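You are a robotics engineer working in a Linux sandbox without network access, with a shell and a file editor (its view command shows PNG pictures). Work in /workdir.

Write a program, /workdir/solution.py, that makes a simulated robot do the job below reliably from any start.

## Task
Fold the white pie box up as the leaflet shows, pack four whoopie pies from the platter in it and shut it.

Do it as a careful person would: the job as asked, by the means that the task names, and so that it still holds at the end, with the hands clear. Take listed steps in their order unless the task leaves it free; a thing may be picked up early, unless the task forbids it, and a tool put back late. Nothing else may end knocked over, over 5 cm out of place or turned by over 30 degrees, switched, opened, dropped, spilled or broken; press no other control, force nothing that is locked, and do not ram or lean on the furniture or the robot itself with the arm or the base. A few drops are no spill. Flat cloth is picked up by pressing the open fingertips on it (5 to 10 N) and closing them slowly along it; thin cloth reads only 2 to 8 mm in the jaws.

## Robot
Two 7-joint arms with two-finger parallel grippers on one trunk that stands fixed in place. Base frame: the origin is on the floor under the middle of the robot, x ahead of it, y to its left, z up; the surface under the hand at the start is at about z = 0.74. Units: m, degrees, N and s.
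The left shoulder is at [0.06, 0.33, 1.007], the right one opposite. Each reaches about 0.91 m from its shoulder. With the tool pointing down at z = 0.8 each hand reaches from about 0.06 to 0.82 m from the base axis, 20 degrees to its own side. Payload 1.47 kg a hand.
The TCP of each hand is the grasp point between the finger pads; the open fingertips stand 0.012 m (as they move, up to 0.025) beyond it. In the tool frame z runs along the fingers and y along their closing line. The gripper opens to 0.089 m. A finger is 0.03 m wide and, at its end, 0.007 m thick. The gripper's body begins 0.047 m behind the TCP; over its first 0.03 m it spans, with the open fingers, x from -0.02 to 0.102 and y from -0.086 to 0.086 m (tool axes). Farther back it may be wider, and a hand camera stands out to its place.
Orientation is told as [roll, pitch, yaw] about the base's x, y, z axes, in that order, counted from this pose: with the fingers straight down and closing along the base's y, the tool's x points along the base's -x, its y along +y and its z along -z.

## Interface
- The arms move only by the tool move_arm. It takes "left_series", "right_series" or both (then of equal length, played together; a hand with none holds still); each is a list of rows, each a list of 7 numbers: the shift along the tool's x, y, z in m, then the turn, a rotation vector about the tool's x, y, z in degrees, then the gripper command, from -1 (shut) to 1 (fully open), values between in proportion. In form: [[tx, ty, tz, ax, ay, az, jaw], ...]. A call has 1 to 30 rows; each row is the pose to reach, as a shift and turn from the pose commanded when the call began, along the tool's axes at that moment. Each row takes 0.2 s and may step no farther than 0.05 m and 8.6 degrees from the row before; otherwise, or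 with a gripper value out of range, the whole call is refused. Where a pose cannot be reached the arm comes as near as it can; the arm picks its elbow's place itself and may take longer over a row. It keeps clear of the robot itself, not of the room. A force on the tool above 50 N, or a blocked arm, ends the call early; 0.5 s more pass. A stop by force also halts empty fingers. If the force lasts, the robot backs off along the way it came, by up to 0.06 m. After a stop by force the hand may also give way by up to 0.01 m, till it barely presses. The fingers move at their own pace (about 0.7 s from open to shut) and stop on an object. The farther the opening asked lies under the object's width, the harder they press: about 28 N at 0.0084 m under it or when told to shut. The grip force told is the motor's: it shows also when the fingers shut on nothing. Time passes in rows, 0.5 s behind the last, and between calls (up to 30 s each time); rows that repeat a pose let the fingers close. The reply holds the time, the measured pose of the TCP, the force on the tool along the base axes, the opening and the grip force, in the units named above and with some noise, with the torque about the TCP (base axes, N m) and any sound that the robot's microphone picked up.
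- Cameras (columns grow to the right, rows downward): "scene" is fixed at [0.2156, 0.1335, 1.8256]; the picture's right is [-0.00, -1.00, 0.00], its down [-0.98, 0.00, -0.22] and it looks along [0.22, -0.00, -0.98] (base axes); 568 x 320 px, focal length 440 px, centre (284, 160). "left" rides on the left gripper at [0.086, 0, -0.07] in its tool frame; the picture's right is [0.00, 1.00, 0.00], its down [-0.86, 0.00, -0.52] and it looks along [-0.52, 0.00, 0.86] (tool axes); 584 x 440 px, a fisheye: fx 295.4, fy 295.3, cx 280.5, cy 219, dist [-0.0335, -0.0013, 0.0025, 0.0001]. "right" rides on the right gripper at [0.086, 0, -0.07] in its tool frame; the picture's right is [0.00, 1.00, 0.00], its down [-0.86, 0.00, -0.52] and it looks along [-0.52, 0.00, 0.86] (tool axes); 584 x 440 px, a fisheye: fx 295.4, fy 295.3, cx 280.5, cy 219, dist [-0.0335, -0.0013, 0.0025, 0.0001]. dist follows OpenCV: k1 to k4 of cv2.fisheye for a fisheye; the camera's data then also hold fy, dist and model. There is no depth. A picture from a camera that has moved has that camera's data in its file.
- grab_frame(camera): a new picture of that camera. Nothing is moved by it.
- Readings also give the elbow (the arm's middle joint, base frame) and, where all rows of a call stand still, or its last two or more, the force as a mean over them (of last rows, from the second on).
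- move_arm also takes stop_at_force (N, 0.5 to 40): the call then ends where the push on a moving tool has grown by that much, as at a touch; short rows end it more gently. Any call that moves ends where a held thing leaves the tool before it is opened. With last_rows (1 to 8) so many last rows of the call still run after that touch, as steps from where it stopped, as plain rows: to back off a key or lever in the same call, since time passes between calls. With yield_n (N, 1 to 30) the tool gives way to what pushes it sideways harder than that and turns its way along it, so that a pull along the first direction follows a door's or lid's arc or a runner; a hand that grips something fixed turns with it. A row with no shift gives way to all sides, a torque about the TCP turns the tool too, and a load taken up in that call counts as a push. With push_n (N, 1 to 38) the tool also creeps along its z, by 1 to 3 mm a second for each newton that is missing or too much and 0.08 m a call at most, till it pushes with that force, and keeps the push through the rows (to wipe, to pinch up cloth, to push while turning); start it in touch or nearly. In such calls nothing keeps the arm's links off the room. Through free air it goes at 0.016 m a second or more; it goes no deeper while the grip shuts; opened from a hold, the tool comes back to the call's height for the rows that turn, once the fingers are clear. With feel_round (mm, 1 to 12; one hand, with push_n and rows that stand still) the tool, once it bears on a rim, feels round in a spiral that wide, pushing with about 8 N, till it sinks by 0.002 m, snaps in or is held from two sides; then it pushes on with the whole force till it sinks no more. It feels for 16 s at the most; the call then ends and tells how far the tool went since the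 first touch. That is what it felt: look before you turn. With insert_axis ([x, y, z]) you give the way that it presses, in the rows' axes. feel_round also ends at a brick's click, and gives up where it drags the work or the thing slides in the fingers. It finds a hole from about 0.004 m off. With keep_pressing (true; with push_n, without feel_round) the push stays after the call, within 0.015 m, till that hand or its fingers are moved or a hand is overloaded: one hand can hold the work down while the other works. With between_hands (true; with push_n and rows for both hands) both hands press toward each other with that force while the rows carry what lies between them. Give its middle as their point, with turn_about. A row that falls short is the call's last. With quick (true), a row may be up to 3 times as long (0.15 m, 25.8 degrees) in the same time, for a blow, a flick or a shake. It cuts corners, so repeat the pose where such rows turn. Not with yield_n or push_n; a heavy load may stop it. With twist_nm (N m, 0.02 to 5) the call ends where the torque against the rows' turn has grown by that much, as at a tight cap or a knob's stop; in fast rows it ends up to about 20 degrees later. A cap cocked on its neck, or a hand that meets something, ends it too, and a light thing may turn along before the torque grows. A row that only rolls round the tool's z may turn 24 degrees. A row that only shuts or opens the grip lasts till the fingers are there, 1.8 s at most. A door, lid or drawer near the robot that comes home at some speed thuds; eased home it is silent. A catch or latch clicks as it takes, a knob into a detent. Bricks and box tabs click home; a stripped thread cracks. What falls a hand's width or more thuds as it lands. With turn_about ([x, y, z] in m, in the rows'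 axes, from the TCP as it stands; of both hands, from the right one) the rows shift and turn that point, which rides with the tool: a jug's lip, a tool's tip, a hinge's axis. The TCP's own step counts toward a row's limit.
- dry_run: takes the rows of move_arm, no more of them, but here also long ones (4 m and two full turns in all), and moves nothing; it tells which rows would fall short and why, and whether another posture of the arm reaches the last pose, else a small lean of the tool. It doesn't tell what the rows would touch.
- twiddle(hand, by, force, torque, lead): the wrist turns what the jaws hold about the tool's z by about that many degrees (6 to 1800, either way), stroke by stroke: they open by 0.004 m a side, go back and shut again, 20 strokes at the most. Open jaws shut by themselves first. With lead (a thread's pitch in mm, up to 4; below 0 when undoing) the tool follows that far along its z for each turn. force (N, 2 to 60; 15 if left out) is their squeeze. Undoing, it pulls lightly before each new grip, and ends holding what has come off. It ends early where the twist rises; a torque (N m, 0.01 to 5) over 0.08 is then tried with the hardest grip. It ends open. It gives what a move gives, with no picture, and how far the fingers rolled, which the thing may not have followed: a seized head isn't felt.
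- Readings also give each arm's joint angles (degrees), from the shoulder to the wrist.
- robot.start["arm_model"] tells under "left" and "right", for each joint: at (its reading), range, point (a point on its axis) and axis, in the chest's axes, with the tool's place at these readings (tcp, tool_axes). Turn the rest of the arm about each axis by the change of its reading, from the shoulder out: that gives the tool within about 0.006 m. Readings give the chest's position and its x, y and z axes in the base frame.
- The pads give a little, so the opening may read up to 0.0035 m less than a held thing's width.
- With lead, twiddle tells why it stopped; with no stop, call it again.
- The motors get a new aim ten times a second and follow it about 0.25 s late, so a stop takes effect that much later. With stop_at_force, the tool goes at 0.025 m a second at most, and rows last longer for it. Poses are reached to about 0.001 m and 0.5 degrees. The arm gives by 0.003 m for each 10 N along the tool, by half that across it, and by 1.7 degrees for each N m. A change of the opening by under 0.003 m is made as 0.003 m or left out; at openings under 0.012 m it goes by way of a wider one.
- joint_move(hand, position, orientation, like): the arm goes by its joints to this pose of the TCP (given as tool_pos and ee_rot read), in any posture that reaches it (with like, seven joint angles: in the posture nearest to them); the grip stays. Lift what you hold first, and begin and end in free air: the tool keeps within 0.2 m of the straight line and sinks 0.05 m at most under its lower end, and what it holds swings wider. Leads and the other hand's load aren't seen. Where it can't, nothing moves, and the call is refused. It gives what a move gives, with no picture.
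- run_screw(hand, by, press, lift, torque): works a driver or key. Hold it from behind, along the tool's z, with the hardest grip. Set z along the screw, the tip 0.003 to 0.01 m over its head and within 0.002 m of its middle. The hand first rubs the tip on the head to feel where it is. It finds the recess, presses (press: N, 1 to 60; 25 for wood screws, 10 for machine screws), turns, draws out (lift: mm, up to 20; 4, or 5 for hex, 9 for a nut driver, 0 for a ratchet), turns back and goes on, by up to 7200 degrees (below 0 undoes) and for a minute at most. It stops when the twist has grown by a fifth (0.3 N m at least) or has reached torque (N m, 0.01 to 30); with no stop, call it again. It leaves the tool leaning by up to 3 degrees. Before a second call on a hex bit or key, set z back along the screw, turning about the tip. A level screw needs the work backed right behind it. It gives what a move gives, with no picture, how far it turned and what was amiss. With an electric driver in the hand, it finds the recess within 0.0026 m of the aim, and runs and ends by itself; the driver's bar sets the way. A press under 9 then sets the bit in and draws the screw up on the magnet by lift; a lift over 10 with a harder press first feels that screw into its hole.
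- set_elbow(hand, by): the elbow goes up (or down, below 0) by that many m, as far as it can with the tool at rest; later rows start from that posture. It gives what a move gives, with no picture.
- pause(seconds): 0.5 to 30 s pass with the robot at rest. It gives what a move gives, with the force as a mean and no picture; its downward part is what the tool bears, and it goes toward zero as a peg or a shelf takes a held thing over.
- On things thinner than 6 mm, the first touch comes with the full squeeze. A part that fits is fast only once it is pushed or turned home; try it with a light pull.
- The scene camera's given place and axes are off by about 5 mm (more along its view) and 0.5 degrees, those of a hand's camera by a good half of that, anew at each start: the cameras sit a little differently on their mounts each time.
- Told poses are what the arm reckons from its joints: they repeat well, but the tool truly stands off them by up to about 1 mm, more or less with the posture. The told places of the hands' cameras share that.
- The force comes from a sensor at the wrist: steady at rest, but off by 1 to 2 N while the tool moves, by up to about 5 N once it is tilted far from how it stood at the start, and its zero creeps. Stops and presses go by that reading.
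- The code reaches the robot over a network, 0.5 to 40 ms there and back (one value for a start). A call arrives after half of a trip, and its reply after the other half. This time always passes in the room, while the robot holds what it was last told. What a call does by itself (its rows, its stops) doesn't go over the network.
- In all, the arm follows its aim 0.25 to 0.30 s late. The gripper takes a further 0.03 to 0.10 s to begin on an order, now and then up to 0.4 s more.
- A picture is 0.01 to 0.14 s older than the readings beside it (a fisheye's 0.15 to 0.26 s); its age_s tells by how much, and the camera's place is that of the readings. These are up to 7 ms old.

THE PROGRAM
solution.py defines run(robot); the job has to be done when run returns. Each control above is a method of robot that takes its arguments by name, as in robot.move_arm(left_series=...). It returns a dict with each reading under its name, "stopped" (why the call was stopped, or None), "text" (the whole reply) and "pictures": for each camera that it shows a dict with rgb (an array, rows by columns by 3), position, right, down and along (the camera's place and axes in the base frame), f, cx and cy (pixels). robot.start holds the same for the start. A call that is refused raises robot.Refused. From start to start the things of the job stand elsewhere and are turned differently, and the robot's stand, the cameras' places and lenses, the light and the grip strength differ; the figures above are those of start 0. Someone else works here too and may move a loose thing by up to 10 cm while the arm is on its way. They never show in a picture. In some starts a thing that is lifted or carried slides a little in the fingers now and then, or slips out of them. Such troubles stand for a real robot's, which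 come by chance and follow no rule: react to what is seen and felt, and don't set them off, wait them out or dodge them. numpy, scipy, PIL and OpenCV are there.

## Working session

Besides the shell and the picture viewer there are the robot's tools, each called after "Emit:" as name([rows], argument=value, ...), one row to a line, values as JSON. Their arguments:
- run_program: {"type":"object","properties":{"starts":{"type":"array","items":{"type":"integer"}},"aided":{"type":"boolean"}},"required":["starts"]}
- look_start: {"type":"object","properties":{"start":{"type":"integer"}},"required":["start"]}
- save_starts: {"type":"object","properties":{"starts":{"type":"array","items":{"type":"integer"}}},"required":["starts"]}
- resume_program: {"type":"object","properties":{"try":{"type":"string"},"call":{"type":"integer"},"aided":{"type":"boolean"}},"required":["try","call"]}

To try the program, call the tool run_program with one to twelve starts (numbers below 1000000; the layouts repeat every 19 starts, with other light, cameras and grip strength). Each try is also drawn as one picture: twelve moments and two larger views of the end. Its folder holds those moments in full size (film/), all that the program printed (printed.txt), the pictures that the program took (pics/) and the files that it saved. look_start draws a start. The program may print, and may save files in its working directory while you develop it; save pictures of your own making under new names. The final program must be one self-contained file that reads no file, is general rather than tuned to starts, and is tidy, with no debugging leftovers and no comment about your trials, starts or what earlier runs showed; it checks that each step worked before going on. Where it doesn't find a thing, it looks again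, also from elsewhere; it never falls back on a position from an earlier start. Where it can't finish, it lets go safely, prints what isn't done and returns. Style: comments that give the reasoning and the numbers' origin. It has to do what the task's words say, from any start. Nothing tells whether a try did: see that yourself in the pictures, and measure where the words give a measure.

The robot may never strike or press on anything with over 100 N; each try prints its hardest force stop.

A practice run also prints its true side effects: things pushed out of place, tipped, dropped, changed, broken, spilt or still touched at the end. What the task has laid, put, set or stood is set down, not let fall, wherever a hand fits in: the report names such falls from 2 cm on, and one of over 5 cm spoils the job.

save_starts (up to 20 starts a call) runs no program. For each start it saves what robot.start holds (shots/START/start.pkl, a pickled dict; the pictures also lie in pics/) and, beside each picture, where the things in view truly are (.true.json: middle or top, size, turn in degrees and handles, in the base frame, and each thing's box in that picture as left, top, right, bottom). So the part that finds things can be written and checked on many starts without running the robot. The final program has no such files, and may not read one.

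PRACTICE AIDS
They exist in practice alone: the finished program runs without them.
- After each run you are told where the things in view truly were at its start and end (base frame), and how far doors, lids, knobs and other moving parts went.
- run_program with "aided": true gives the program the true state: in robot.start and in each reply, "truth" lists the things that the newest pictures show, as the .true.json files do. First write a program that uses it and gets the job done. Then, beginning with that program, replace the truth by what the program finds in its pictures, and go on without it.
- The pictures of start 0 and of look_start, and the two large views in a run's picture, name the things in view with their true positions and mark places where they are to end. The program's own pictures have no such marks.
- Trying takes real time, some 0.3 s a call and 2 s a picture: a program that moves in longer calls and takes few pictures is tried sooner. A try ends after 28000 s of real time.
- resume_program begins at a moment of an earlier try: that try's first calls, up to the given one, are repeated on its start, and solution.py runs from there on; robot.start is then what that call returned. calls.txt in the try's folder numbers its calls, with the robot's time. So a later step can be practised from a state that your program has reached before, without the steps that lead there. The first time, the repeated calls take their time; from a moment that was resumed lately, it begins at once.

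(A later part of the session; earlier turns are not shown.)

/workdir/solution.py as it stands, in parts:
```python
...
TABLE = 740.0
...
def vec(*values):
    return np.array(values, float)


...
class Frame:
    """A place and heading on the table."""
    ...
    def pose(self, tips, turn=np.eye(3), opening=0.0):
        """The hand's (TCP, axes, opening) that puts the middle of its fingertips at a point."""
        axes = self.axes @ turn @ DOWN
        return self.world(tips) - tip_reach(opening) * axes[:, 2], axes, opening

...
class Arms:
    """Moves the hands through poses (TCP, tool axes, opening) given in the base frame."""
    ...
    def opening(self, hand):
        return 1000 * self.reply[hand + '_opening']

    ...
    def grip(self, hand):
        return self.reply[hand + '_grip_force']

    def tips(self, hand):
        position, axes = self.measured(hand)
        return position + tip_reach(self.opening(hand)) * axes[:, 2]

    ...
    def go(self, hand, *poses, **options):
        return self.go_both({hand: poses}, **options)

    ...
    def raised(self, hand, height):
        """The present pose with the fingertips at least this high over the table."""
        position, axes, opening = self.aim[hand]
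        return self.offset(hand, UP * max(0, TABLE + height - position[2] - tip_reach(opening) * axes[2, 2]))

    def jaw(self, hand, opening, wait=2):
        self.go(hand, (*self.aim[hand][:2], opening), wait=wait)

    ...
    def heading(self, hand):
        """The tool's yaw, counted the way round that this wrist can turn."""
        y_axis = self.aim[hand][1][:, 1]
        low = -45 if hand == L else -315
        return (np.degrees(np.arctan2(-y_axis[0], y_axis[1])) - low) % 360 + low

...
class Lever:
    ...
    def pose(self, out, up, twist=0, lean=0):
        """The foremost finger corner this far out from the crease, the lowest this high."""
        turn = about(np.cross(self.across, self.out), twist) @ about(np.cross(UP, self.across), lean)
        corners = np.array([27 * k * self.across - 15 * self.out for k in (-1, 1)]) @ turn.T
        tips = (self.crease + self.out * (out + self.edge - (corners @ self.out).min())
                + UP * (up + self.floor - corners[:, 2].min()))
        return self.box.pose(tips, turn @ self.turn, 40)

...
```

```bash
cd /workdir && sed -n '/== pack_pie/,/== shut/p' runs/047_start35/log.txt | grep -E '==|held|pack_pie:12(08|1[0-4])<' | cut -c1-130; grep -n 'PIE_GRIP), wait=3' solution.py; grep -E '^#(162|453) LOOK' runs/047_start37/log.txt | sed -E 's/ J \[.*//'; sed -n '/== shut call 453/,$p' runs/047_start37/log.txt | cut -c1-210 | head -42; cat dev/tp.py
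```

```text
== pack_pie call 286
     #293 t478 pack_pie:1208<carry_out:1303 | r [  41.5 -242.7   16.5] F[ 0.4  0.3 -0.8] w49.2 g1.5 j7 -104 e1287 
   >> 294 ['stopped in row 3 (right hand): the held thing left the tool; the commanded pose is now the measured one']
     #294 t479 pack_pie:1212<carry_out:1303 | r [  40.7 -243.6   70.9] F[ 0.1 -0.4 -1.3] w48.4 g0.2 j7 -104 e1299 
     #295 t480 pack_pie:1212<carry_out:1303 | r [  41.6 -242.8   72.2] F[ 0.3  0.4 -0.7] w48.4 g0.0 j7 -104 e1298 
     #296 t482 pack_pie:1213<carry_out:1303 | r [35.  37.4 72. ] F[ 0.3  0.2 -0.9] w48.4 g0.1 j7 -76 e1221 
     #297 t486 pack_pie:1214<carry_out:1303 | r [35.2 37.   8.5] F[ 0.1  0.5 -0.7] w48.4 g0.1 j7 -76 e1199 
== pack_pie call 304
     #311 t502 pack_pie:1208<carry_out:1303 | r [  42.  -242.9   17.1] F[ 0.2  0.3 -0.9] w49.2 g0.9 j7 -105 e1287 
     #312 t504 pack_pie:1212<carry_out:1303 | r [  41.8 -242.9   72.3] F[ 0.2  0.4 -1.3] w49.2 g1.1 j7 -104 e1298 
     #313 t506 pack_pie:1213<carry_out:1303 | r [34.9 37.1 72.4] F[ 0.3  0.5 -0.8] w49.2 g0.9 j7 -78 e1222 
     #314 t510 pack_pie:1214<carry_out:1303 | r [34.5 36.7  8.1] F[ 0.3  0.  -1.5] w49.2 g0.4 j7 -77 e1200 
== pack_pie call 321
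   >> 328 ['stopped in row 4 (right hand): the held thing left the tool; the commanded pose is now the measured one']
     #328 t527 pack_pie:1208<carry_out:1303 | r [ 122.7 -270.9   17.1] F[ 0.1  0.1 -0.7] w50.4 g3.6 j7 -114 e1269 
   >> 329 ['stopped in row 1 (right hand): the held thing left the tool; the commanded pose is now the measured one']
     #329 t528 pack_pie:1208<carry_out:1303 | r [ 123.3 -271.6   17.6] F[ 0.3  0.1 -0.2] w50.8 g5.6 j7 -114 e1269 
     #330 t529 pack_pie:1208<carry_out:1303 | r [ 123.3 -271.5   17.6] F[-0.   0.1 -1. ] w49.2 g1.6 j7 -114 e1269 
   >> 331 ['stopped in row 3 (right hand): the held thing left the tool; the commanded pose is now the measured one']
     #331 t531 pack_pie:1212<carry_out:1303 | r [ 122.8 -271.1   71.8] F[ 0.5  0.4 -1.1] w48.4 g0.1 j7 -113 e1284 
     #332 t532 pack_pie:1212<carry_out:1303 | r [ 122.9 -271.    71.8] F[ 0.5  0.1 -1. ] w48.4 g0.0 j7 -113 e1284 
     #333 t535 pack_pie:1213<carry_out:1303 | r [-37.6  36.6  70.8] F[ 0.2  0.2 -0.9] w48.4 g0.0 j7 -72 e1244 
     #334 t538 pack_pie:1214<carry_out:1303 | r [-36.7  36.6   7. ] F[ 0.5  0.2 -0.9] w48.4 g0.0 j7 -71 e1222 
== pack_pie call 341
     #348 t555 pack_pie:1208<carry_out:1303 | r [ 122.9 -271.3   17.1] F[ 0.3  0.3 -1.2] w49.2 g1.0 j7 -116 e1269 
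     #349 t556 pack_pie:1212<carry_out:1303 | r [ 122.9 -271.3   72. ] F[ 0.4  0.2 -1.8] w49.2 g1.2 j7 -114 e1284 
     #350 t559 pack_pie:1213<carry_out:1303 | r [-38.1  36.6  71.2] F[ 0.2  0.2 -1.3] w49.2 g1.3 j7 -73 e1245 
     #351 t563 pack_pie:1214<carry_out:1303 | r [-36.5  36.3   7.5] F[ 0.6  0.  -0.5] w49.2 g1.6 j7 -73 e1223 
== pack_pie call 358
   >> 365 ['stopped in row 4 (right hand): the held thing left the tool; the commanded pose is now the measured one']
     #365 t579 pack_pie:1208<carry_out:1303 | r [  12.4 -329.4   18.1] F[ 0.3  0.1 -0.7] w50.4 g4.6 j7 -112 e1300 
   >> 366 ['stopped in row 1 (right hand): the held thing left the tool; the commanded pose is now the measured one']
     #366 t580 pack_pie:1208<carry_out:1303 | r [  11.3 -329.2   17.5] F[ 0.9 -0.1  0.1] w49.2 g1.3 j7 -112 e1301 
     #367 t581 pack_pie:1208<carry_out:1303 | r [  11.  -329.2   17.5] F[ 0.3  0.1 -0.6] w49.2 g1.8 j7 -112 e1301 
     #368 t582 pack_pie:1212<carry_out:1303 | r [  10.5 -329.8   71.8] F[ 0.4  0.3 -1.7] w49.2 g1.6 j7 -110 e1304 
     #369 t585 pack_pie:1213<carry_out:1303 | r [ 34.1 -34.6  71.3] F[ 0.7  0.2 -1.3] w49.2 g1.6 j7 -84 e1255 
     #370 t588 pack_pie:1214<carry_out:1303 | r [ 34.6 -34.8   8.3] F[ 0.3  0.1 -0.3] w49.2 g2.0 j7 -83 e1233 
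== pack_pie call 377
   >> 384 ['stopped in row 4 (right hand): the held thing left the tool; the commanded pose is now the measured one']
     #384 t607 pack_pie:1208<carry_out:1303 | r [  94.8 -357.1   18.7] F[ 0.5  0.2 -1. ] w50.8 g6.5 j7 -124 e1286 
   >> 385 ['stopped in row 1 (right hand): the held thing left the tool; the commanded pose is now the measured one']
     #385 t608 pack_pie:1208<carry_out:1303 | r [  93.6 -357.2   18.2] F[1.8 0.6 1.4] w49.2 g2.2 j7 -124 e1287 
     #386 t608 pack_pie:1208<carry_out:1303 | r [  93.2 -357.3   17.9] F[ 0.4 -0.1  1.3] w49.2 g1.6 j7 -124 e1287 
     #387 t610 pack_pie:1212<carry_out:1303 | r [  91.4 -358.2   71.4] F[ 0.1  0.3 -1.4] w49.2 g1.3 j7 -121 e1298 
     #388 t613 pack_pie:1213<carry_out:1303 | r [-38.8 -36.4  69.8] F[ 0.6  0.2 -1.5] w49.2 g1.5 j7 -75 e1273 
     #389 t616 pack_pie:1214<carry_out:1303 | r [-37.7 -36.    8.3] F[ 0.3  0.1 -1.4] w49.2 g0.9 j7 -76 e1253 
== shut call 396
1208:            arms.go(R, source.pose((0, 0, height), opening=PIE_GRIP), wait=3)
#162 LOOK q 0.97 [405.4 258.8   2.6] err [0.3 0.1 0.2] {'front wall': (92, 89.4), 'wall top': (30, 86.5), 'inner wall': (52, 92.6), 'near side': (90, 89.0), 'near front ear': (86, 89.6), 'far side': (89, None), 'far front ear': (88, 89.6)} clicks 2 t260 
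#453 LOOK q 0.77 [400.9 162.6   0.5] err [-2.5 -0.8  0.2] {'front wall': (93, 89.4), 'wall top': (81, 89.0), 'inner wall': (94, 90.2), 'back wall': (85, 87.5), 'lid': (81, 92.1), 'flap': (87, 87.5), 'near back ear': (90, None), 'near wing': (92, 91.5), 'far back ear': (90, None), 'far wing': (92, 90.5)} clicks 2 t720 [(40, 36, 17), (-32, 36, 17), (41, -37, 17), (-32, -36, 17)]
== shut call 453
     #454 t723 shut:1242<carry_out:1303 | l [ 52.7 253.5 254.3] F[-0.1 -0.1  0.4] w88.8 g0.0 j7 15 e1303 | r [ 51.9 -18.9 257.1] F[-0.7 -0.2  1. ] w88.8 g0.0 j7 34 e1234 
     #455 t725 shut:1242<carry_out:1303 | l [ 52.5 252.7 254.3] F[-0.2 -0.2  0. ] w88.8 g0.0 j7 78 e1304 | r [ 52.  -19.  257.6] F[-0.6 -0.5 -0.2] w88.8 g0.2 j7 129 e1227 
     #456 t727 shut:1243<carry_out:1303 | r [   0.2 -129.8   98.1] F[ 0.1 -0.1  0.2] w0.0 g22.4 j7 109 e1289 
   confirm q 0.57 [0.7 0.7 0.2]
     #458 t728 shut:1245<carry_out:1303 | r [   0.1 -112.3   27.4] F[ 0.3 -0.6  0.4] w0.0 g22.6 j7 97 e1261 
     #459 t731 shut:1246<carry_out:1303 | l [  0.2 326.2  29.8] F[-0.2 -0.1  0.4] w0.0 g22.6 j7 28 e1276 
     #460 t738 shut:1247<carry_out:1303 | l [ -1.1  13.  163.1] F[-0.1 -0.2  0. ] w0.0 g22.5 j7 77 e1300 
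     #461 t738 shut:1247<carry_out:1303 | l [ -0.8   3.8 155. ] F[-0.3  0.   0.1] w0.0 g22.4 j7 80 e1301 
     #462 t740 shut:1250<carry_out:1303 | r [   1.1 -165.6  168.8] F[-0.7  0.5  0.9] w0.0 g22.4 j7 124 e1302 
     #463 t742 shut:1251<carry_out:1303 | l [ -1.  -22.  120.6] F[-0.4  0.   0.4] w0.0 g22.6 j7 91 e1303 
     #464 t743 shut:1252<carry_out:1303 | r [   1.1 -104.8  155.5] F[ 0.1 -0.3  0.4] w0.0 g23.1 j7 122 e1292 
     #465 t744 shut:1253<carry_out:1303 | r [   0.2 -105.7  124.9] F[ 0.1 -0.2  0.3] w0.0 g22.5 j7 117 e1287 
     #466 t745 shut:1255<carry_out:1303 | l [ -0.9 -11.3 140.5] F[-0.3 -0.3  0.2] w0.0 g22.3 j7 91 e1302 | r [   0.1 -105.7  125.1] F[-0.  -0.1  0.3] w0.0 g22.7 j7 117 e1287 
     #467 t747 shut:1256<carry_out:1303 | l [ -1.  127.4  38.8] F[-0.4 -0.1  0.4] w0.0 g22.5 j7 64 e1303 | r [   0.1 -105.8  125.1] F[-0.1 -0.3  0.2] w0.0 g22.2 j7 117 e1287 
     #468 t749 shut:1258<carry_out:1303 | l [ -0.1 113.5  38.9] F[-0.2  0.8  0.2] w0.0 g22.1 j7 66 e1303 | r [   0.1 -105.7  125. ] F[-0.1 -0.2  0.2] w0.0 g22.9 j7 117 e1287 {'Y': 161.0}
     #469 t750 shut:1262<carry_out:1303 | l [ -0.2 112.3  39. ] F[-0.1  0.2  0.3] w0.0 g21.8 j7 66 e1303 | r [   0.1 -103.   121.6] F[-0.  -0.2  0.5] w0.0 g22.5 j7 117 e1286 
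     #470 t751 shut:1262<carry_out:1303 | l [ -0.1 112.3  39. ] F[-0.2  0.1  0.1] w0.0 g22.4 j7 66 e1303 | r [  -0.4 -100.   117.8] F[ 0.1 -0.2  0.4] w0.0 g22.4 j7 116 e1284 
     #471 t752 shut:1262<carry_out:1303 | l [ -0.9 111.3  38.7] F[-0.2  0.2  0. ] w0.0 g22.9 j7 66 e1303 | r [ -0.3 -96.5 113.6] F[-0.1 -0.1  0.7] w0.0 g22.4 j7 116 e1282 
     #472 t754 shut:1262<carry_out:1303 | l [ -0.9 111.4  38.8] F[-0.1  0.1  0.1] w0.0 g22.2 j7 66 e1303 | r [ -0.5 -93.6 108.1] F[-0.3 -0.6  0.4] w0.0 g22.6 j7 115 e1280 
     #473 t755 shut:1262<carry_out:1303 | l [ -0.1 111.   38.9] F[-0.1  0.4  0.2] w0.0 g22.0 j7 66 e1303 | r [ -0.7 -90.2 100.7] F[-0.2 -0.5  0.4] w0.0 g22.7 j7 114 e1277 {'Y': 159.0}
     #474 t756 shut:1262<carry_out:1303 | l [ -0.2 110.9  38.8] F[-0.4  0.2  0.1] w0.0 g22.3 j7 66 e1303 | r [ -1.  -91.5  88.2] F[-0.  -0.4  0.4] w0.0 g22.4 j7 113 e1274 
     #475 t758 shut:1262<carry_out:1303 | l [ -0.2 110.9  38.9] F[-0.2  0.2  0.1] w0.0 g22.9 j7 66 e1303 | r [ -0.7 -93.8  76.2] F[-0.1 -0.2  0.2] w0.0 g22.3 j7 111 e1271 
     #476 t759 shut:1262<carry_out:1303 | l [ -0.2 110.9  38.9] F[-0.2  0.1  0.2] w0.0 g22.4 j7 66 e1303 | r [ -1.1 -94.8  66.3] F[-0.1 -0.3  0.3] w0.0 g22.6 j7 110 e1268 
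     #477 t761 shut:1262<carry_out:1303 | l [ -0.2 110.9  38.9] F[-0.2  0.1  0.1] w0.0 g23.5 j7 66 e1303 | r [ -1.  -96.   57.3] F[-0.  -0.6  0.2] w0.0 g23.1 j7 108 e1266 
     #478 t763 shut:1264<carry_out:1303 | l [ -0.3 112.4  39. ] F[-0.1 -0.1  0.1] w0.0 g22.7 j7 66 e1303 | r [  -0.  -109.1   57.2] F[-0.1 -0.1  0.2] w0.0 g22.9 j7 107 e1269 
     #479 t764 shut:1266<carry_out:1303 | r [  0.8 -62.9 107.1] F[ 0.4 -0.9  0.3] w0.0 g22.9 j7 126 e1251 
     #480 t770 shut:1268<carry_out:1303 | r [ -0.  -65.5  55.3] F[ 0.  -0.9  1. ] w0.0 g21.2 j7 123 e1237 
     #481 t772 shut:1269<carry_out:1303 | r [ -0.2 -66.1  71.7] F[-0.4 -0.4  0.2] w0.0 g22.7 j7 124 e1243 
     #482 t773 shut:1270<carry_out:1303 | l [ -0.1 132.5  39.2] F[-0.1 -0.2  0.1] w0.0 g22.5 j7 64 e1303 
#488 LOOK q 0.91 [401.7 157.7   0.6] err [-1.3 -1.3  0. ] {'wall top': (81, 89.0), 'inner wall': (94, 90.2), 'back wall': (84, 87.5), 'lid': (90, 92.1), 'flap': (90, 87.5), 'near back ear': (90, 89.4), 'near wi
!!! The box is folded, holds four pies and is shut.
END 488 779.2 {'wall top': 89.0, 'lid': 92.1, 'flap': 87.5, 'inner wall': 90.2, 'front wall': 89.4, 'near front ear': 89.6, 'far front ear': 89.6, 'back wall': 87.5, 'near back ear': 89.4, 'near wing': 91.5}
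import sys,json,glob,pickle
exec(''.join(open(f).read() for f in sorted(glob.glob('/workdir/src/*.py'))))
from PIL import Image
np.set_printoptions(suppress=True,precision=1,linewidth=200)
def load(f):
    p=json.load(open(f[:-3]+'json')); p['rgb']=np.array(Image.open(f).convert('RGB')); return p
def frames(d):
    V=pickle.load(open(d+'/views.pkl','rb')); F=[f for f in sorted(glob.glob(d+'/pics/*.png'),key=lambda f:int(f.split('/')[-1].split('_')[0])) if '/000_' not in f]
    assert len(V)==len(F),(len(V),len(F))
    return zip(V,F)
if __name__=='__main__':
  for d in sys.argv[1:]:
    job=Job.__new__(Job); job.ground=Ground(); job.views={}; fp=[]; n_true=n_found=0; err=[]
    for (n,cam,fn,mounts,box,frame,folds,pies),f in frames(d):
        if not box: continue
        job.box=Box(*box[0],box[1]); home=fn in('look','f','<dictcomp>') or 'look' in fn
        if not home and cam not in job.views: continue
        v=View(cam,load(f),mounts[cam],None if home else job.views[cam])
        if home:
            job.views[cam]=v
            if cam==R and L in job.views: job.ground.add(list(job.views.values()),Box(*frame,box[1]) if frame is not None else job.box)
        if cam==R and box[1]['back wall'] and not box[1]['lid'] and abs(folds.get('lid',0))<10:
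            T=np.array(pies).reshape(-1,3)*1000; P=job.pies_in(v)
            for p in P:
                e=np.linalg.norm((T-p)[:,:2],axis=1).min() if len(T) else 999
                if e>12: fp.append((f.split('/')[-1],fn,p.round()))
                else: n_found+=1; err.append(e)
            n_true+=len(T)
    print(d,'found',n_found,'of',n_true,'maxerr %.1f'%max(err or [0]),'false',fp)
```

```bash
cd /workdir && ls runs | tr '\n' ' '; for d in runs/03[5-7]_*; do echo $d picks $(grep -c '== pack_pie' $d/log.txt) $(sed -n '/== pack_pie/,/== shut/p' $d/log.txt | grep -c held) $(grep -h 'PIE_GRIP =' $d/*.py 2>/dev/null); done; ls runs/037_start1; for d in runs/03[89]_* runs/04[01]_*; do echo $d; awk '{k=$1" "$2; n[k]++; if ($0 ~ /SLIP/) s[k]++} END {for (k in n) print "  ", k, n[k], s[k]+0}' $d/log.txt | sort; done;  sed -n '/== pack_pie call 326/,/== pack_pie call 344/p' runs/047_start37/log.txt | grep -E '==|held|pack_pie:12(08|1[0-4])<' | cut -c1-130
```

```text
002_start0 003_start0 004_start0 005_start0 006_start0 007_start0 008_start0 009_start0 010_start0 011_start0 012_start0 013_start0 014_start0 015_start0 016_start0 017_start0 018_start0 019_start0 020_start0 021_start0 022_start0 023_start0 024_start0 025_start0 026_start0 027_start0 029_start0 030_start0 031_start0 032_start0 033_start0 034_start0 035_start17 035_start2 035_start9 036_start12 036_start2 036_start3 036_start5 036_start7 036_start9 037_start1 037_start10 037_start11 037_start13 037_start3 037_start4 037_start6 037_start8 038_start4 039_start4 040_start4 041_start4 042_start0 042_start14 042_start15 042_start16 042_start17 042_start18 042_start20 042_start22 042_start23 042_start30 043_start18 044_start17 045_start17 046_start17 047_start21 047_start24 047_start25 047_start26 047_start28 047_start31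 047_start34 047_start35 047_start37 runs/035_start17 picks 0 0
runs/035_start2 picks 0 0
runs/035_start9 picks 0 0
runs/036_start12 picks 4 0
runs/036_start2 picks 4 1
runs/036_start3 picks 0 0
runs/036_start5 picks 4 0
runs/036_start7 picks 4 3
runs/036_start9 picks 4 1
runs/037_start1 picks 12 3
runs/037_start10 picks 4 1
runs/037_start11 picks 6 5
runs/037_start13 picks 4 1
runs/037_start3 picks 5 2
runs/037_start4 picks 4 7
runs/037_start6 picks 4 0
runs/037_start8 picks 4 0
calls.txt
film
film.png
log.txt
pics
printed.txt
solution.py
views.pkl
runs/038_start4
   A 56.1/0.0 2 0
   A 56.1/0.7 1 0
   A 56.4/0.1 2 0
   B 55.5/0.1 2 0
   B 56.1/0.0 2 0
   B 56.4/0.1 1 0
   C 55.5/0.1 1 0
   C 56.1/0.0 1 0
   C 56.1/0.1 2 0
   C 56.4/0.0 1 0
   D 55.5/0.0 1 0
   D 55.5/0.1 1 0
   D 56.1/0.1 2 0
   D 56.4/0.0 1 0
runs/039_start4
   -2.5 55.5/0.0! 1 0
   -2.5 56.4/1.0 1 0
   -2.5 56.4/1.1 1 0
   -2.5 56.4/1.8 1 0
   -2.5 56.4/1.9 1 0
   -2.5 56.7/0.7 1 0
   0.0 56.1/0.2 1 0
   0.0 56.1/1.3 1 0
   0.0 56.4/0.0 1 0
   0.0 56.4/0.4 1 0
   0.0 56.4/0.5 1 0
   0.0 56.4/1.0 1 0
   3.0 55.5/0.0 1 0
   3.0 56.1/0.0 1 0
   3.0 56.1/0.1 1 0
   3.0 56.1/0.2 1 0
   3.0 56.4/0.0 1 0
   3.0 56.4/0.2 1 0
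   6.0 56.1/0.0 2 0
   6.0 56.1/0.1 1 0
   6.0 56.1/0.2 1 0
   6.0 56.4/0.0 1 0
   6.0 56.4/0.1 1 0
   9.0 56.1/0.0 2 0
   9.0 56.1/0.1 2 0
   9.0 56.4/0.0 2 0
   tips [ 1 0
runs/040_start4
   32 35.7/11.935.7/12.3 1 0
   35 37.5/9.337.5/10.1 1 0
   38 39.7/6.039.7/6.2 1 0
   41 44.0/3.7!45.0/11.0! 1 0
   44 45.3/9.1!46.8/6.8! 1 0
   46 45.6/0.2 1 0
   47 48.0/2.748.0/2.2 1 0
   49 48.7/0.1 1 0
   52 51.5/0.1 1 0
   56 55.5/0.1 1 0
   56 55.5/0.255.5/0.0 1 0
   66 65.7/0.065.7/0.1 1 0
   66 65.7/0.1 1 0
runs/041_start4
   w46.5 h02 7 1
   w46.5 h05 7 2
   w46.5 h08 7 2
   w46.5 h11 7 2
   w48.5 h02 7 0
   w48.5 h05 7 1
   w48.5 h08 7 0
   w48.5 h11 7 0
== pack_pie call 326
     #333 t545 pack_pie:1208<carry_out:1303 | r [  29.2 -235.4   16.7] F[-0.3  0.2  0.5] w49.2 g0.5 j7 -104 e1274 
   >> 334 ['stopped in row 3 (right hand): the held thing left the tool; the commanded pose is now the measured one']
     #334 t546 pack_pie:1212<carry_out:1303 | r [  28.7 -235.3   71.7] F[-0.4 -0.3  0.3] w48.8 g0.0 j7 -102 e1289 
     #335 t547 pack_pie:1212<carry_out:1303 | r [  28.9 -235.1   71.9] F[-0.3 -0.4  0.4] w48.8 g0.2 j7 -102 e1289 
     #336 t550 pack_pie:1213<carry_out:1303 | r [36.6 37.5 73.1] F[-0.2 -0.5  0.2] w48.8 g0.0 j7 -81 e1181 
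     #337 t553 pack_pie:1214<carry_out:1303 | r [37.4 37.4  9.3] F[-0.3 -0.2  0.8] w48.8 g0.2 j7 -81 e1159 
== pack_pie call 344
```

```bash
cd /workdir && cat runs/041_start4/log.txt | cut -c1-120; cat runs/040_start4/log.txt | cut -c1-220; cat runs/039_start4/log.txt | cut -c1-160 | head -50
```

```text
w48.5 h02 55.5/0.1 49.3/1.1! |49.3/1.4 49.3/1.9
w46.5 h02 56.1/0.0 47.7/2.3 |47.7/2.5 47.7/2.1
w48.5 h05 56.1/0.1 48.7/2.0 |48.7/2.0 48.7/1.3
w46.5 h05 55.5/0.1 50.5/0.6! |46.5/0.0 SLIP
w48.5 h08 56.4/0.1 48.7/1.8 |48.7/1.3 48.7/1.2
w46.5 h08 55.5/0.2 47.7/0.8! |47.7/2.2 47.7/1.3
w48.5 h11 56.4/0.1 48.7/1.1 |48.7/1.9 48.7/1.0
w46.5 h11 55.5/0.0 45.3/3.1 |45.3/3.3 45.3/3.4
w48.5 h02 56.1/0.0 51.5/1.2! |48.7/1.3 48.7/1.2
w46.5 h02 55.5/0.1 49.3/10.9! |46.5/0.1! SLIP
w48.5 h05 56.4/0.0 48.7/1.2 |48.7/0.4 48.7/1.3
w46.5 h05 55.5/0.1 49.6/1.3! |45.9/0.2! SLIP
w48.5 h08 56.1/0.0 48.7/1.3 |48.7/1.0 48.7/1.4
w46.5 h08 55.5/0.0 49.3/6.9! |46.8/0.1! SLIP
w48.5 h11 55.5/0.0 49.6/3.7! |48.7/0.6 48.7/1.0
w46.5 h11 55.5/0.1 48.0/7.5! |45.9/0.1! SLIP
w48.5 h02 56.1/0.1 48.7/1.5 |48.7/1.0 48.7/0.8
w46.5 h02 55.5/0.1 46.8/2.8 |46.8/2.1 46.8/2.6
w48.5 h05 56.4/0.0 48.7/1.1 |48.7/1.1 48.7/1.3
w46.5 h05 55.5/0.1 45.9/3.0 |45.9/2.8 45.9/3.0
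w48.5 h08 55.5/0.1 48.4/1.2 |48.4/1.7 48.4/0.8
w46.5 h08 56.4/0.0 47.1/2.2 |47.1/1.9 47.1/2.2
w48.5 h11 56.1/0.0 48.7/1.4 |48.7/1.3 48.7/1.9
w46.5 h11 55.5/0.1 49.3/2.8! |46.5/0.0! SLIP
w48.5 h02 56.4/0.0 49.3/1.3 |49.3/1.2 49.3/1.1
w46.5 h02 56.1/0.0 49.3/1.5! |46.8/2.0 46.8/2.2
w48.5 h05 56.4/0.0 49.3/1.9 |49.3/1.1 49.3/0.8
w46.5 h05 56.1/0.0 45.6/2.7 |45.6/2.4 45.6/3.0
w48.5 h08 56.1/0.1 48.7/1.3 |48.7/1.3 48.7/1.5
w46.5 h08 55.5/0.0 46.5/2.6 |46.5/2.3 46.5/2.1
w48.5 h11 56.4/0.2 48.7/1.0 |48.7/1.6 48.7/1.4
w46.5 h11 55.5/0.0 49.6/1.2! |45.9/3.7 45.9/2.7
w48.5 h02 56.1/0.0 48.0/2.3 |48.0/0.9 48.0/2.1
w46.5 h02 55.5/0.1 45.6/2.5 |45.6/2.9 45.6/2.7
w48.5 h05 56.1/0.0 48.7/0.7 |48.7/1.0 48.7/1.0
w46.5 h05 55.5/0.2 49.3/0.5! |46.8/2.2 46.8/2.2
w48.5 h08 56.4/0.0 48.7/1.1 |48.7/0.9 48.7/1.3
w46.5 h08 55.5/0.1 45.9/3.7 |45.9/2.8 45.6/2.8
w48.5 h11 56.4/0.1 48.7/0.9 |48.7/1.3 48.7/1.3
w46.5 h11 56.1/0.0 47.7/1.9! |47.1/1.1 47.1/1.2
w48.5 h02 56.4/0.1 48.7/0.6 |48.7/1.2 48.7/0.8
w46.5 h02 55.5/0.1 47.7/0.9! |47.7/1.2 47.1/1.3
w48.5 h05 56.1/0.1 48.7/1.4 |48.7/0.2 SLIP
w46.5 h05 56.4/0.1 47.1/1.5 |47.1/1.2 47.1/1.6
w48.5 h08 56.1/0.1 49.3/1.3! |49.3/0.6 49.3/0.7
w46.5 h08 56.1/0.1 49.3/1.1! |46.5/0.1 SLIP
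w48.5 h11 56.4/0.1 48.7/0.9 |48.7/1.1 48.7/0.5
w46.5 h11 55.5/0.1 46.8/1.3! |46.8/1.7 46.8/2.2
w48.5 h02 55.5/0.1 47.7/1.6 |47.7/1.9 47.7/0.9
w46.5 h02 56.4/0.1 47.1/1.9 |47.1/1.0 47.1/0.9
w48.5 h05 56.1/0.0 48.0/1.3 |48.0/1.5 47.7/1.2
w46.5 h05 56.4/0.0 47.7/0.9! |47.7/1.4 47.7/1.4
w48.5 h08 56.4/0.1 48.7/0.3 |48.7/0.9 48.7/0.8
w46.5 h08 55.5/0.1 47.7/4.0! |46.8/1.9 46.8/1.7!
w48.5 h11 55.5/0.1 47.1/1.6 |47.1/1.3 47.1/1.7
w46.5 h11 56.1/0.1 46.8/1.6 |46.8/1.7 46.8/1.7
56 55.5/0.255.5/0.0 time_s: 510.3
47 48.0/2.748.0/2.2 time_s: 512.6
44 45.3/9.1!46.8/6.8! time_s: 515.6
41 44.0/3.7!45.0/11.0! time_s: 519.0
38 39.7/6.039.7/6.2 time_s: 521.3
35 37.5/9.337.5/10.1 time_s: 523.7
32 35.7/11.935.7/12.3 time_s: 526.0
66 65.7/0.065.7/0.1 time_s: 528.6
56 55.5/0.1
52 51.5/0.1
49 48.7/0.1
46 45.6/0.2
66 65.7/0.1
tips [ 473.32175632 -133.43548299    2.85395066]
-2.5 56.4/1.0 45.6/11.2 45.9/3.8 46.5/5.1 z0.1 F12.6 t513
 0.0 56.1/1.3 47.1/3.2 47.1/3.8 47.1/3.6 z0.1 F4.9 t522
 3.0 56.4/0.2 47.7/2.1 47.7/2.8 47.7/2.0 z0.9 F1.7 t529
 6.0 56.4/0.1 47.7/1.9 47.7/2.7 47.7/2.4 z4.8 F3.0 t535
 9.0 56.4/0.0 47.7/2.2 47.7/2.4 47.7/3.1 z7.6 F2.0 t542
-2.5 56.4/1.8 45.6/0.0 46.5/0.1 47.1/3.6 z-0.1 F11.0 t550
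 0.0 56.4/0.5 44.0/0.0! 47.1/14.7 45.0/7.1 z0.1 F6.9 t559
 3.0 56.1/0.1 45.6/3.7 45.6/3.7 45.6/3.8 z1.4 F2.3 t566
 6.0 56.1/0.0 47.7/3.0 47.7/2.7 47.7/2.5 z4.1 F2.6 t573
 9.0 56.1/0.1 47.1/2.7 47.1/2.8 47.1/2.7 z6.6 F2.4 t580
-2.5 56.7/0.7 46.8/8.0 46.5/6.1 46.5/6.4 z0.1 F10.4 t588
 0.0 56.4/0.0 53.3/0.0 46.8/5.7 45.0/6.4 z0.0 F7.2 t596
 3.0 56.1/0.0 47.7/3.2 47.7/2.2 47.7/2.5 z1.4 F2.7 t602
 6.0 56.1/0.0 47.1/2.2 47.1/2.1 47.7/2.6 z4.0 F2.6 t609
 9.0 56.1/0.0 47.1/2.8 47.1/2.7 47.1/2.8 z6.8 F2.1 t616
-2.5 55.5/0.0! 52.1/14.4 50.5/1.4 46.8/7.5 z0.3 F11.2 t625
 0.0 56.4/1.0 45.3/21.8 46.5/2.4 46.5/2.4 z0.0 F5.5 t633
 3.0 56.1/0.2 47.1/2.8 47.1/2.6 47.1/2.8 z1.2 F2.4 t640
 6.0 56.1/0.1 46.8/2.6 46.8/3.1 46.8/2.6 z3.6 F1.7 t647
 9.0 56.4/0.0 48.7/7.0! 47.1/2.8 46.8/2.5 z6.0 F-0.4 t654
-2.5 56.4/1.9 50.5/1.3 49.9/7.6 51.2/6.8 z0.2 F11.0 t662
 0.0 56.1/0.2 45.9/2.6 45.9/2.2 45.9/2.3 z0.0 F6.1 t669
 3.0 56.4/0.0 47.7/2.2 47.7/2.1 47.7/1.9 z1.0 F2.5 t676
 6.0 56.4/0.0 47.7/2.1 47.7/2.0 47.7/2.4 z4.3 F2.5 t683
 9.0 56.1/0.1 47.1/2.1 47.1/2.2 47.1/2.6 z7.1 F2.3 t689
-2.5 56.4/1.1 48.7/7.6 46.5/7.6 45.9/7.4 z0.1 F10.8 t698
 0.0 56.4/0.4 45.9/2.0 45.9/2.7 45.9/2.1 z0.0 F6.0 t706
 3.0 55.5/0.0 45.6/3.5 45.6/3.4 45.6/3.5 z1.0 F2.9 t714
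 6.0 56.1/0.2 45.6/3.5 45.6/3.6 45.6/3.9 z4.2 F2.3 t720
 9.0 56.1/0.0 47.1/2.0 47.1/2.7 47.1/2.2 z7.5 F2.2 t727
```

```bash
cd /workdir && cat > dev/g3.py <<'EOF'

def run(robot):
    out = open('log.txt', 'w'); rng = np.random.default_rng(1)
    class Count:
        n = 0; peak = 0; start = robot.start; Refused = robot.Refused
        def move_arm(s, **k):
            r = robot.move_arm(**k); s.n += bool(r['stopped']); s.peak = max(s.peak, r['right_grip_force']); return r
    c = Count(); a = Arms(c)
    P = a.tips(R); yaw = a.heading(R)
    def truth():
        t = robot.grab_frame(camera=R)['truth']; t = t['things'] if isinstance(t, dict) else t
        return min((np.array(x['centre']) * 1000 for x in t if x['name'] == 'whoopie pie'), key=lambda q: np.linalg.norm(q[:2] - P[:2]))
    def find():
        a.go(R, a.raised(R, 70)); a.go(R, (*a.aim[R][:2], 74), wait=1)
        return truth()
    home = P = find()
    for k in range(14):
        for w in (48.5, 47.5, 46.5):
            try:
                f = Frame(*(P[:2] + rng.uniform(-1.5, 1.5, 2)), yaw + rng.uniform(-10, 10)); z = 17
                a.go(R, f.pose((0, 0, a.tips(R)[2] - TABLE), opening=70), f.pose((0, 0, z), opening=70), step=20)
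                a.go(R, f.pose((0, 0, z), opening=56), wait=1); c.n = c.peak = 0
                for j in range(4):
                    a.go(R, f.pose((0, 0, z), opening=w), wait=3)
                    if a.grip(R) < 4: break
                s = 'w%.1f stops %d rep %d peak %.1f -> %.1f/%.1f' % (w, c.n, j, c.peak, a.opening(R), a.grip(R)); c.n = 0
                a.go(R, a.raised(R, 72), step=20); s += ' | lift stops %d %.1f/%.1f' % (c.n, a.opening(R), a.grip(R)); c.n = 0
                g = Frame(*home[:2], f.yaw)
                a.go(R, *[g.pose((0, y, 72), opening=w) for y in (60, -60, 60, 0)], step=30, wait=1)
                q = truth(); s += ' | carry stops %d %.1f/%.1f slid %.1f' % (c.n, a.opening(R), a.grip(R), 766 + 55 - q[2])
                if q[2] < 785: s += ' SLIP'; P = find()
                else:
                    a.go(R, g.pose((0, 0, z + 0.5 + max(0, 821 - q[2])), opening=w), step=12); P = home
                    a.go(R, g.pose((0, 0, z + 0.5), opening=64), wait=1)
            except Trouble as e: s = 'w%.1f TROUBLE %s' % (w, e); a.jaw(R, 70); P = find()
            out.write(s + '\n'); out.flush()
EOF
cat src/*.py dev/g3.py > solution.py; sed -n 290,293p runs/047_start35/calls.txt | cut -c1-100
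```

```text
290 473.6 s move_arm
291 475.5 s move_arm
292 476.5 s move_arm
293 477.8 s move_arm
```

Emit:
resume_program(try="047_start35", call=290, aided=true)

```text
start 35: the program ran to its end; ended at 927 s after 349 calls; force stops 0; side effects: whoopie pie was let fall 5 cm into its place; picture: runs/048_start35/film.png
truly, at the start (base frame, m): white pie box middle [0.414, 0.165, 0.741], turned 0.0 degrees; whoopie pie middle [0.496, -0.146, 0.766], turned 120.0 degrees; white pie box inside top [0.414, 0.167, 0.743], turned 0.0 degrees; whoopie pie middle [0.384, -0.203, 0.766], turned -20.0 degrees; whoopie pie middle [0.415, -0.116, 0.766], turned -170.0 degrees; whoopie pie middle [0.464, -0.232, 0.766], turned 50.0 degrees; white pie box front wall middle [0.413, 0.043, 0.741], turned to -0.0 degrees (shut 90.0, open 0.0); white pie box right side middle [0.531, 0.164, 0.741], turned to 0.0 degrees (shut 90.0, open 0.0); white pie box wall top middle [0.413, 0.014, 0.741], turned to -0.0 degrees (shut 90.0, open 0.0); white pie box right front ear middle [0.53, 0.042, 0.741], turned to -0.0 degrees (shut 90.0, open 0.0); platter middle [0.44, -0.174, 0.746], turned -20.0 degrees; white pie box inner wall middle [0.413, -0.014, 0.741], turned to 0.0 degrees (shut 90.0, open 0.0); white pie box left side middle [0.297, 0.166, 0.741], turned to 0.0 degrees (shut 90.0, open 0.0); white pie box left front ear middle [0.296, 0.043, 0.741], turned to -0.0 degrees (shut 90.0, open 0.0); white pie box back wall middle [0.415, 0.287, 0.741], turned to -0.0 degrees (shut 90.0, open 0.0); white pie box right back ear middle [0.532, 0.286, 0.741], turned to 0.0 degrees (shut 90.0, open 0.0)
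truly, at the end (base frame, m): white pie box middle [0.373, 0.129, 0.741], turned 0.0 degrees; whoopie pie middle [0.414, -0.114, 0.766], turned 173.0 degrees; white pie box inside top [0.373, 0.13, 0.743], turned 0.0 degrees; whoopie pie middle [0.384, -0.203, 0.766], turned -20.0 degrees; whoopie pie middle [0.465, -0.232, 0.766], turned 50.0 degrees; whoopie pie middle [0.496, -0.146, 0.766], turned 120.0 degrees; platter middle [0.44, -0.174, 0.746], turned -20.0 degrees; white pie box right front ear middle [0.435, 0.035, 0.768], turned to 89.6 degrees (shut 90.0, open 0.0); white pie box front wall middle [0.372, 0.032, 0.767], turned to 89.5 degrees (shut 90.0, open 0.0); white pie box wall top middle [0.372, 0.035, 0.793], turned to 84.2 degrees (shut 90.0, open 0.0); white pie box inner wall middle [0.372, 0.039, 0.768], turned to 94.9 degrees (shut 90.0, open 0.0); white pie box lid flap middle [0.373, 0.444, 0.861], turned to 45.1 degrees (shut 90.0, open 0.0); white pie box left front ear middle [0.31, 0.035, 0.768], turned to 89.6 degrees (shut 90.0, open 0.0); white pie box right lid wing middle [0.46, 0.349, 0.823], turned to 89.8 degrees (shut 90.0, open 0.0); white pie box left lid wing middle [0.287, 0.349, 0.823], turned to 91.6 degrees (shut 90.0, open 0.0); white pie box lid middle [0.373, 0.354, 0.803], turned to -3.0 degrees (shut 90.0, open 0.0)
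truly, parts that move: white pie box front wall turns from 90 (shut) to 0 (open) degrees: -0 at the start, -0 to 90.5 on the way, 89.5 at the end; white pie box right side turns from 90 (shut) to 0 (open) degrees: 0 at the start, 0 to 141.8 on the way, 88.9 at the end; white pie box wall top turns from 90 (shut) to 0 (open) degrees: -0 at the start, -0 to 97.3 on the way, 84.2 at the end; white pie box right front ear turns from 90 (shut) to 0 (open) degrees: -0 at the start, -15 to 142.9 on the way, 89.6 at the end; white pie box inner wall turns from 90 (shut) to 0 (open) degrees: 0 at the start, 0 to 109.5 on the way, 94.9 at the end; white pie box left side turns from 90 (shut) to 0 (open) degrees: 0 at the start, 0 to 142.3 on the way, 88.9 at the end; white pie box left front ear turns from 90 (shut) to 0 (open) degrees: -0 at the start, -16.8 to 145.7 on the way, 89.6 at the end; white pie box back wall turns from 90 (shut) to 0 (open) degrees: -0 at the start, -0.2 to 78 on the way, 27.5 at the end
```

```bash
cd /workdir && sort -s -k1,1 runs/048_*/log.txt
```

```text
w46.5 stops 0 rep 0 peak 1.6 -> 47.5/1.6 | lift stops 0 47.5/2.7 | carry stops 0 47.5/1.8 slid 0.0
w46.5 stops 0 rep 0 peak 2.0 -> 46.8/2.0 | lift stops 0 46.8/3.1 | carry stops 0 46.8/2.6 slid -1.0
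w46.5 stops 0 rep 0 peak 2.0 -> 47.5/2.0 | lift stops 0 47.5/2.4 | carry stops 0 47.5/2.5 slid 0.0
w46.5 stops 0 rep 0 peak 2.5 -> 47.3/2.5 | lift stops 0 47.5/2.4 | carry stops 0 47.5/2.5 slid -1.0
w46.5 stops 0 rep 0 peak 2.8 -> 47.3/2.8 | lift stops 0 47.3/2.9 | carry stops 0 47.3/2.5 slid 0.0
w46.5 stops 0 rep 0 peak 1.8 -> 48.0/1.8 | lift stops 0 47.5/2.4 | carry stops 0 47.3/1.8 slid 1.0
w46.5 stops 0 rep 0 peak 2.1 -> 47.3/2.1 | lift stops 0 47.3/2.3 | carry stops 0 47.3/1.6 slid 0.0
w46.5 stops 1 rep 0 peak 6.8 -> 47.5/2.3 | lift stops 0 47.5/2.5 | carry stops 0 47.5/2.2 slid 0.0
w46.5 stops 0 rep 0 peak 2.4 -> 47.3/2.4 | lift stops 0 47.3/2.5 | carry stops 0 47.3/2.0 slid -1.0
w46.5 stops 0 rep 1 peak 7.3 -> 47.3/3.8 | lift stops 0 47.3/3.4 | carry stops 0 47.3/3.5 slid 1.0
w46.5 stops 0 rep 0 peak 2.2 -> 47.5/2.2 | lift stops 0 47.5/2.6 | carry stops 0 47.5/2.7 slid 0.0
w46.5 stops 0 rep 0 peak 3.1 -> 47.3/3.1 | lift stops 0 47.3/2.6 | carry stops 0 47.3/3.0 slid 0.0
w46.5 stops 0 rep 1 peak 4.2 -> 46.0/3.6 | lift stops 0 46.0/3.4 | carry stops 0 46.0/3.7 slid 0.0
w46.5 stops 0 rep 0 peak 2.5 -> 47.5/2.5 | lift stops 0 48.0/2.0 | carry stops 0 48.0/2.7 slid -1.0
w47.5 stops 0 rep 0 peak 2.1 -> 48.0/2.1 | lift stops 0 48.0/1.4 | carry stops 0 48.0/2.0 slid -1.0
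w47.5 stops 0 rep 0 peak 1.7 -> 48.4/1.7 | lift stops 0 48.4/2.0 | carry stops 0 48.4/1.9 slid -1.0
w47.5 stops 0 rep 0 peak 2.7 -> 48.0/2.7 | lift stops 0 48.0/2.7 | carry stops 0 48.0/2.1 slid -1.0
w47.5 stops 0 rep 0 peak 1.4 -> 48.4/1.4 | lift stops 0 48.4/2.7 | carry stops 0 48.4/2.2 slid -1.0
w47.5 stops 0 rep 0 peak 2.0 -> 48.4/2.0 | lift stops 0 48.4/2.0 | carry stops 0 48.4/1.6 slid -1.0
w47.5 stops 1 rep 0 peak 7.2 -> 48.0/2.1 | lift stops 0 48.0/1.6 | carry stops 0 48.0/1.5 slid -1.0
w47.5 stops 0 rep 0 peak 2.1 -> 48.4/2.1 | lift stops 0 48.4/2.0 | carry stops 0 48.4/2.1 slid 0.0
w47.5 stops 0 rep 0 peak 2.1 -> 48.0/2.1 | lift stops 0 48.4/1.6 | carry stops 0 48.0/2.0 slid -1.0
w47.5 stops 0 rep 0 peak 1.3 -> 48.4/1.3 | lift stops 0 48.4/2.4 | carry stops 0 48.4/2.0 slid -1.0
w47.5 stops 0 rep 0 peak 1.9 -> 48.0/1.9 | lift stops 0 48.0/2.1 | carry stops 0 48.0/1.9 slid -1.0
w47.5 stops 0 rep 0 peak 1.8 -> 48.4/1.8 | lift stops 0 48.4/2.1 | carry stops 0 48.4/1.7 slid 0.0
w47.5 stops 0 rep 0 peak 1.7 -> 48.4/1.7 | lift stops 0 48.4/1.8 | carry stops 0 48.0/2.2 slid 0.0
w47.5 stops 0 rep 0 peak 1.6 -> 48.0/1.6 | lift stops 0 48.0/1.9 | carry stops 0 48.0/1.7 slid -1.0
w47.5 stops 0 rep 0 peak 2.0 -> 47.5/2.0 | lift stops 0 47.5/2.1 | carry stops 0 47.5/2.0 slid 0.0
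w48.5 stops 2 rep 0 peak 5.9 -> 49.6/2.0 | lift stops 0 49.6/1.4 | carry stops 0 49.6/1.8 slid 0.0
w48.5 stops 0 rep 0 peak 2.5 -> 49.2/2.5 | lift stops 0 48.8/1.7 | carry stops 0 48.8/1.8 slid 0.0
w48.5 stops 0 rep 0 peak 1.2 -> 49.2/1.2 | lift stops 0 49.2/1.5 | carry stops 0 49.2/1.9 slid 0.0
w48.5 stops 0 rep 0 peak 2.0 -> 49.2/2.0 | lift stops 0 49.2/1.6 | carry stops 0 49.2/1.5 slid 0.0
w48.5 stops 0 rep 0 peak 2.3 -> 48.8/2.3 | lift stops 0 48.8/2.0 | carry stops 0 48.8/1.4 slid -1.0
w48.5 stops 0 rep 0 peak 2.0 -> 48.8/2.0 | lift stops 0 48.8/1.5 | carry stops 0 48.8/1.9 slid -1.0
w48.5 stops 0 rep 0 peak 1.7 -> 48.8/1.7 | lift stops 0 48.8/1.8 | carry stops 0 48.8/1.9 slid 0.0
w48.5 stops 0 rep 0 peak 1.5 -> 49.6/1.5 | lift stops 0 49.6/1.6 | carry stops 0 49.6/1.3 slid 0.0
w48.5 stops 0 rep 0 peak 1.5 -> 49.2/1.5 | lift stops 0 49.2/1.6 | carry stops 0 49.2/1.2 slid 0.0
w48.5 stops 1 rep 0 peak 4.7 -> 49.2/1.6 | lift stops 0 49.2/1.3 | carry stops 0 49.2/1.6 slid 0.0
w48.5 stops 1 rep 0 peak 5.6 -> 49.6/1.6 | lift stops 0 49.6/1.9 | carry stops 1 48.4/0.1 slid 55.0 SLIP
w48.5 stops 0 rep 0 peak 1.7 -> 48.8/1.7 | lift stops 0 48.8/1.8 | carry stops 0 48.8/2.0 slid -1.0
w48.5 stops 0 rep 0 peak 1.7 -> 49.2/1.7 | lift stops 0 49.6/1.2 | carry stops 0 49.6/1.8 slid 0.0
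w48.5 stops 0 rep 0 peak 1.8 -> 49.2/1.8 | lift stops 0 49.2/1.6 | carry stops 0 49.2/1.1 slid -1.0
```

```bash
cd /workdir && python - <<'EOF'
s=open('dev/g3.py').read()
s=s.replace("for k in range(14):","for k in range(30):").replace("(48.5, 47.5, 46.5)","(48.5, 46.5, 47.5)")
s=s.replace("""                a.go(R, *[g.pose((0, y, 72), opening=w) for y in (60, -60, 60, 0)], step=30, wait=1)
                q = truth(); s += ' | carry stops %d %.1f/%.1f slid %.1f' % (c.n, a.opening(R), a.grip(R), 766 + 55 - q[2])
""","""                s += ' | carry'; G = []
                for _ in range(4):
                    a.go(R, *[g.pose((0, y, 72), opening=w) for y in (40, -40, 40, -40, 0)], step=30, wait=1)
                    s += ' %.1f/%.1f%s' % (a.opening(R), a.grip(R), '!' * c.n); c.n = 0; G.append(a.grip(R))
                q = truth() if max(G[-2:]) < 0.6 or G[-1] < 0.4 else vec(0, 0, 821)
""")
open('dev/g4.py','w').write(s)
EOF
cat src/*.py dev/g4.py > solution.py
```

```text
(no output)
```

Emit:
resume_program(try="047_start35", call=290, aided=true)

```text
start 35: the program ran to its end; ended at 2387 s after 929 calls; force stops 0; side effects: none; picture: runs/049_start35/film.png
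truly, at the start (base frame, m): white pie box middle [0.414, 0.165, 0.741], turned 0.0 degrees; whoopie pie middle [0.496, -0.146, 0.766], turned 120.0 degrees; white pie box inside top [0.414, 0.167, 0.743], turned 0.0 degrees; whoopie pie middle [0.384, -0.203, 0.766], turned -20.0 degrees; whoopie pie middle [0.415, -0.116, 0.766], turned -170.0 degrees; whoopie pie middle [0.464, -0.232, 0.766], turned 50.0 degrees; white pie box front wall middle [0.413, 0.043, 0.741], turned to -0.0 degrees (shut 90.0, open 0.0); white pie box right side middle [0.531, 0.164, 0.741], turned to 0.0 degrees (shut 90.0, open 0.0); white pie box wall top middle [0.413, 0.014, 0.741], turned to -0.0 degrees (shut 90.0, open 0.0); white pie box right front ear middle [0.53, 0.042, 0.741], turned to -0.0 degrees (shut 90.0, open 0.0); platter middle [0.44, -0.174, 0.746], turned -20.0 degrees; white pie box inner wall middle [0.413, -0.014, 0.741], turned to 0.0 degrees (shut 90.0, open 0.0); white pie box left side middle [0.297, 0.166, 0.741], turned to 0.0 degrees (shut 90.0, open 0.0); white pie box left front ear middle [0.296, 0.043, 0.741], turned to -0.0 degrees (shut 90.0, open 0.0); white pie box back wall middle [0.415, 0.287, 0.741], turned to -0.0 degrees (shut 90.0, open 0.0); white pie box right back ear middle [0.532, 0.286, 0.741], turned to 0.0 degrees (shut 90.0, open 0.0)
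truly, at the end (base frame, m): white pie box middle [0.373, 0.129, 0.741], turned 0.0 degrees; whoopie pie middle [0.411, -0.111, 0.766], turned -133.0 degrees; white pie box inside top [0.373, 0.13, 0.743], turned 0.0 degrees; whoopie pie middle [0.384, -0.203, 0.766], turned -20.0 degrees; whoopie pie middle [0.465, -0.232, 0.766], turned 50.0 degrees; whoopie pie middle [0.496, -0.146, 0.766], turned 120.0 degrees; platter middle [0.44, -0.174, 0.746], turned -20.0 degrees; white pie box right front ear middle [0.435, 0.035, 0.768], turned to 89.6 degrees (shut 90.0, open 0.0); white pie box front wall middle [0.372, 0.032, 0.767], turned to 89.5 degrees (shut 90.0, open 0.0); white pie box wall top middle [0.372, 0.035, 0.793], turned to 84.2 degrees (shut 90.0, open 0.0); white pie box inner wall middle [0.372, 0.039, 0.768], turned to 94.9 degrees (shut 90.0, open 0.0); white pie box lid flap middle [0.373, 0.444, 0.861], turned to 45.1 degrees (shut 90.0, open 0.0); white pie box left front ear middle [0.31, 0.035, 0.768], turned to 89.6 degrees (shut 90.0, open 0.0); white pie box right lid wing middle [0.46, 0.349, 0.823], turned to 89.8 degrees (shut 90.0, open 0.0); white pie box left lid wing middle [0.287, 0.349, 0.823], turned to 91.6 degrees (shut 90.0, open 0.0); white pie box lid middle [0.373, 0.354, 0.803], turned to -3.0 degrees (shut 90.0, open 0.0)
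truly, parts that move: white pie box front wall turns from 90 (shut) to 0 (open) degrees: -0 at the start, -0 to 89.5 on the way, 89.5 at the end; white pie box right side turns from 90 (shut) to 0 (open) degrees: 0 at the start, 0 to 0 on the way, 0 at the end; white pie box wall top turns from 90 (shut) to 0 (open) degrees: -0 at the start, -0 to 84.2 on the way, 84.2 at the end; white pie box right front ear turns from 90 (shut) to 0 (open) degrees: -0 at the start, -0 to 89.6 on the way, 89.6 at the end; white pie box inner wall turns from 90 (shut) to 0 (open) degrees: 0 at the start, 0 to 94.9 on the way, 94.9 at the end; white pie box left side turns from 90 (shut) to 0 (open) degrees: 0 at the start, 0 to 0 on the way, 0 at the end; white pie box left front ear turns from 90 (shut) to 0 (open) degrees: -0 at the start, -0 to 89.6 on the way, 89.6 at the end; white pie box back wall turns from 90 (shut) to 0 (open) degrees: -0 at the start, -0 to -0 on the way, -0 at the end
```

```bash
cd /workdir && cut -c1-5 runs/049_*/log.txt | sort | uniq -c; grep -nE 'SLIP|!|TROU|lift stops [1-9]|rep [1-9]' runs/049_*/log.txt
```

```text
     30 w46.5
     30 w47.5
     30 w48.5
5:w46.5 stops 0 rep 0 peak 2.1 -> 48.0/2.1 | lift stops 0 48.0/2.7 | carry 48.0/2.1 46.4/0.0! 46.4/0.0 46.4/0.1 SLIP
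36:w47.5 stops 1 rep 1 peak 11.1 -> 48.4/2.5 | lift stops 0 48.4/2.5 | carry 48.4/2.1 48.4/2.4 48.4/2.4 48.8/2.6
40:w48.5 stops 0 rep 0 peak 3.6 -> 48.8/3.6 | lift stops 1 48.4/0.0 | carry 48.4/0.0 48.4/0.0 48.4/0.0 48.4/0.1 SLIP
56:w46.5 stops 0 rep 0 peak 0.7 -> 55.9/0.7 | lift stops 1 47.3/2.5 | carry 47.3/2.2 47.3/2.3 47.3/2.5 47.3/2.6
67:w48.5 stops 0 rep 0 peak 1.1 -> 49.2/1.1 | lift stops 0 49.2/1.1 | carry 49.2/0.6 48.8/1.2! 48.8/1.6 49.2/1.5
87:w47.5 stops 1 rep 1 peak 8.2 -> 48.4/1.6 | lift stops 0 48.4/1.3 | carry 48.4/1.6 48.4/1.7 48.4/1.8 48.4/1.4
```

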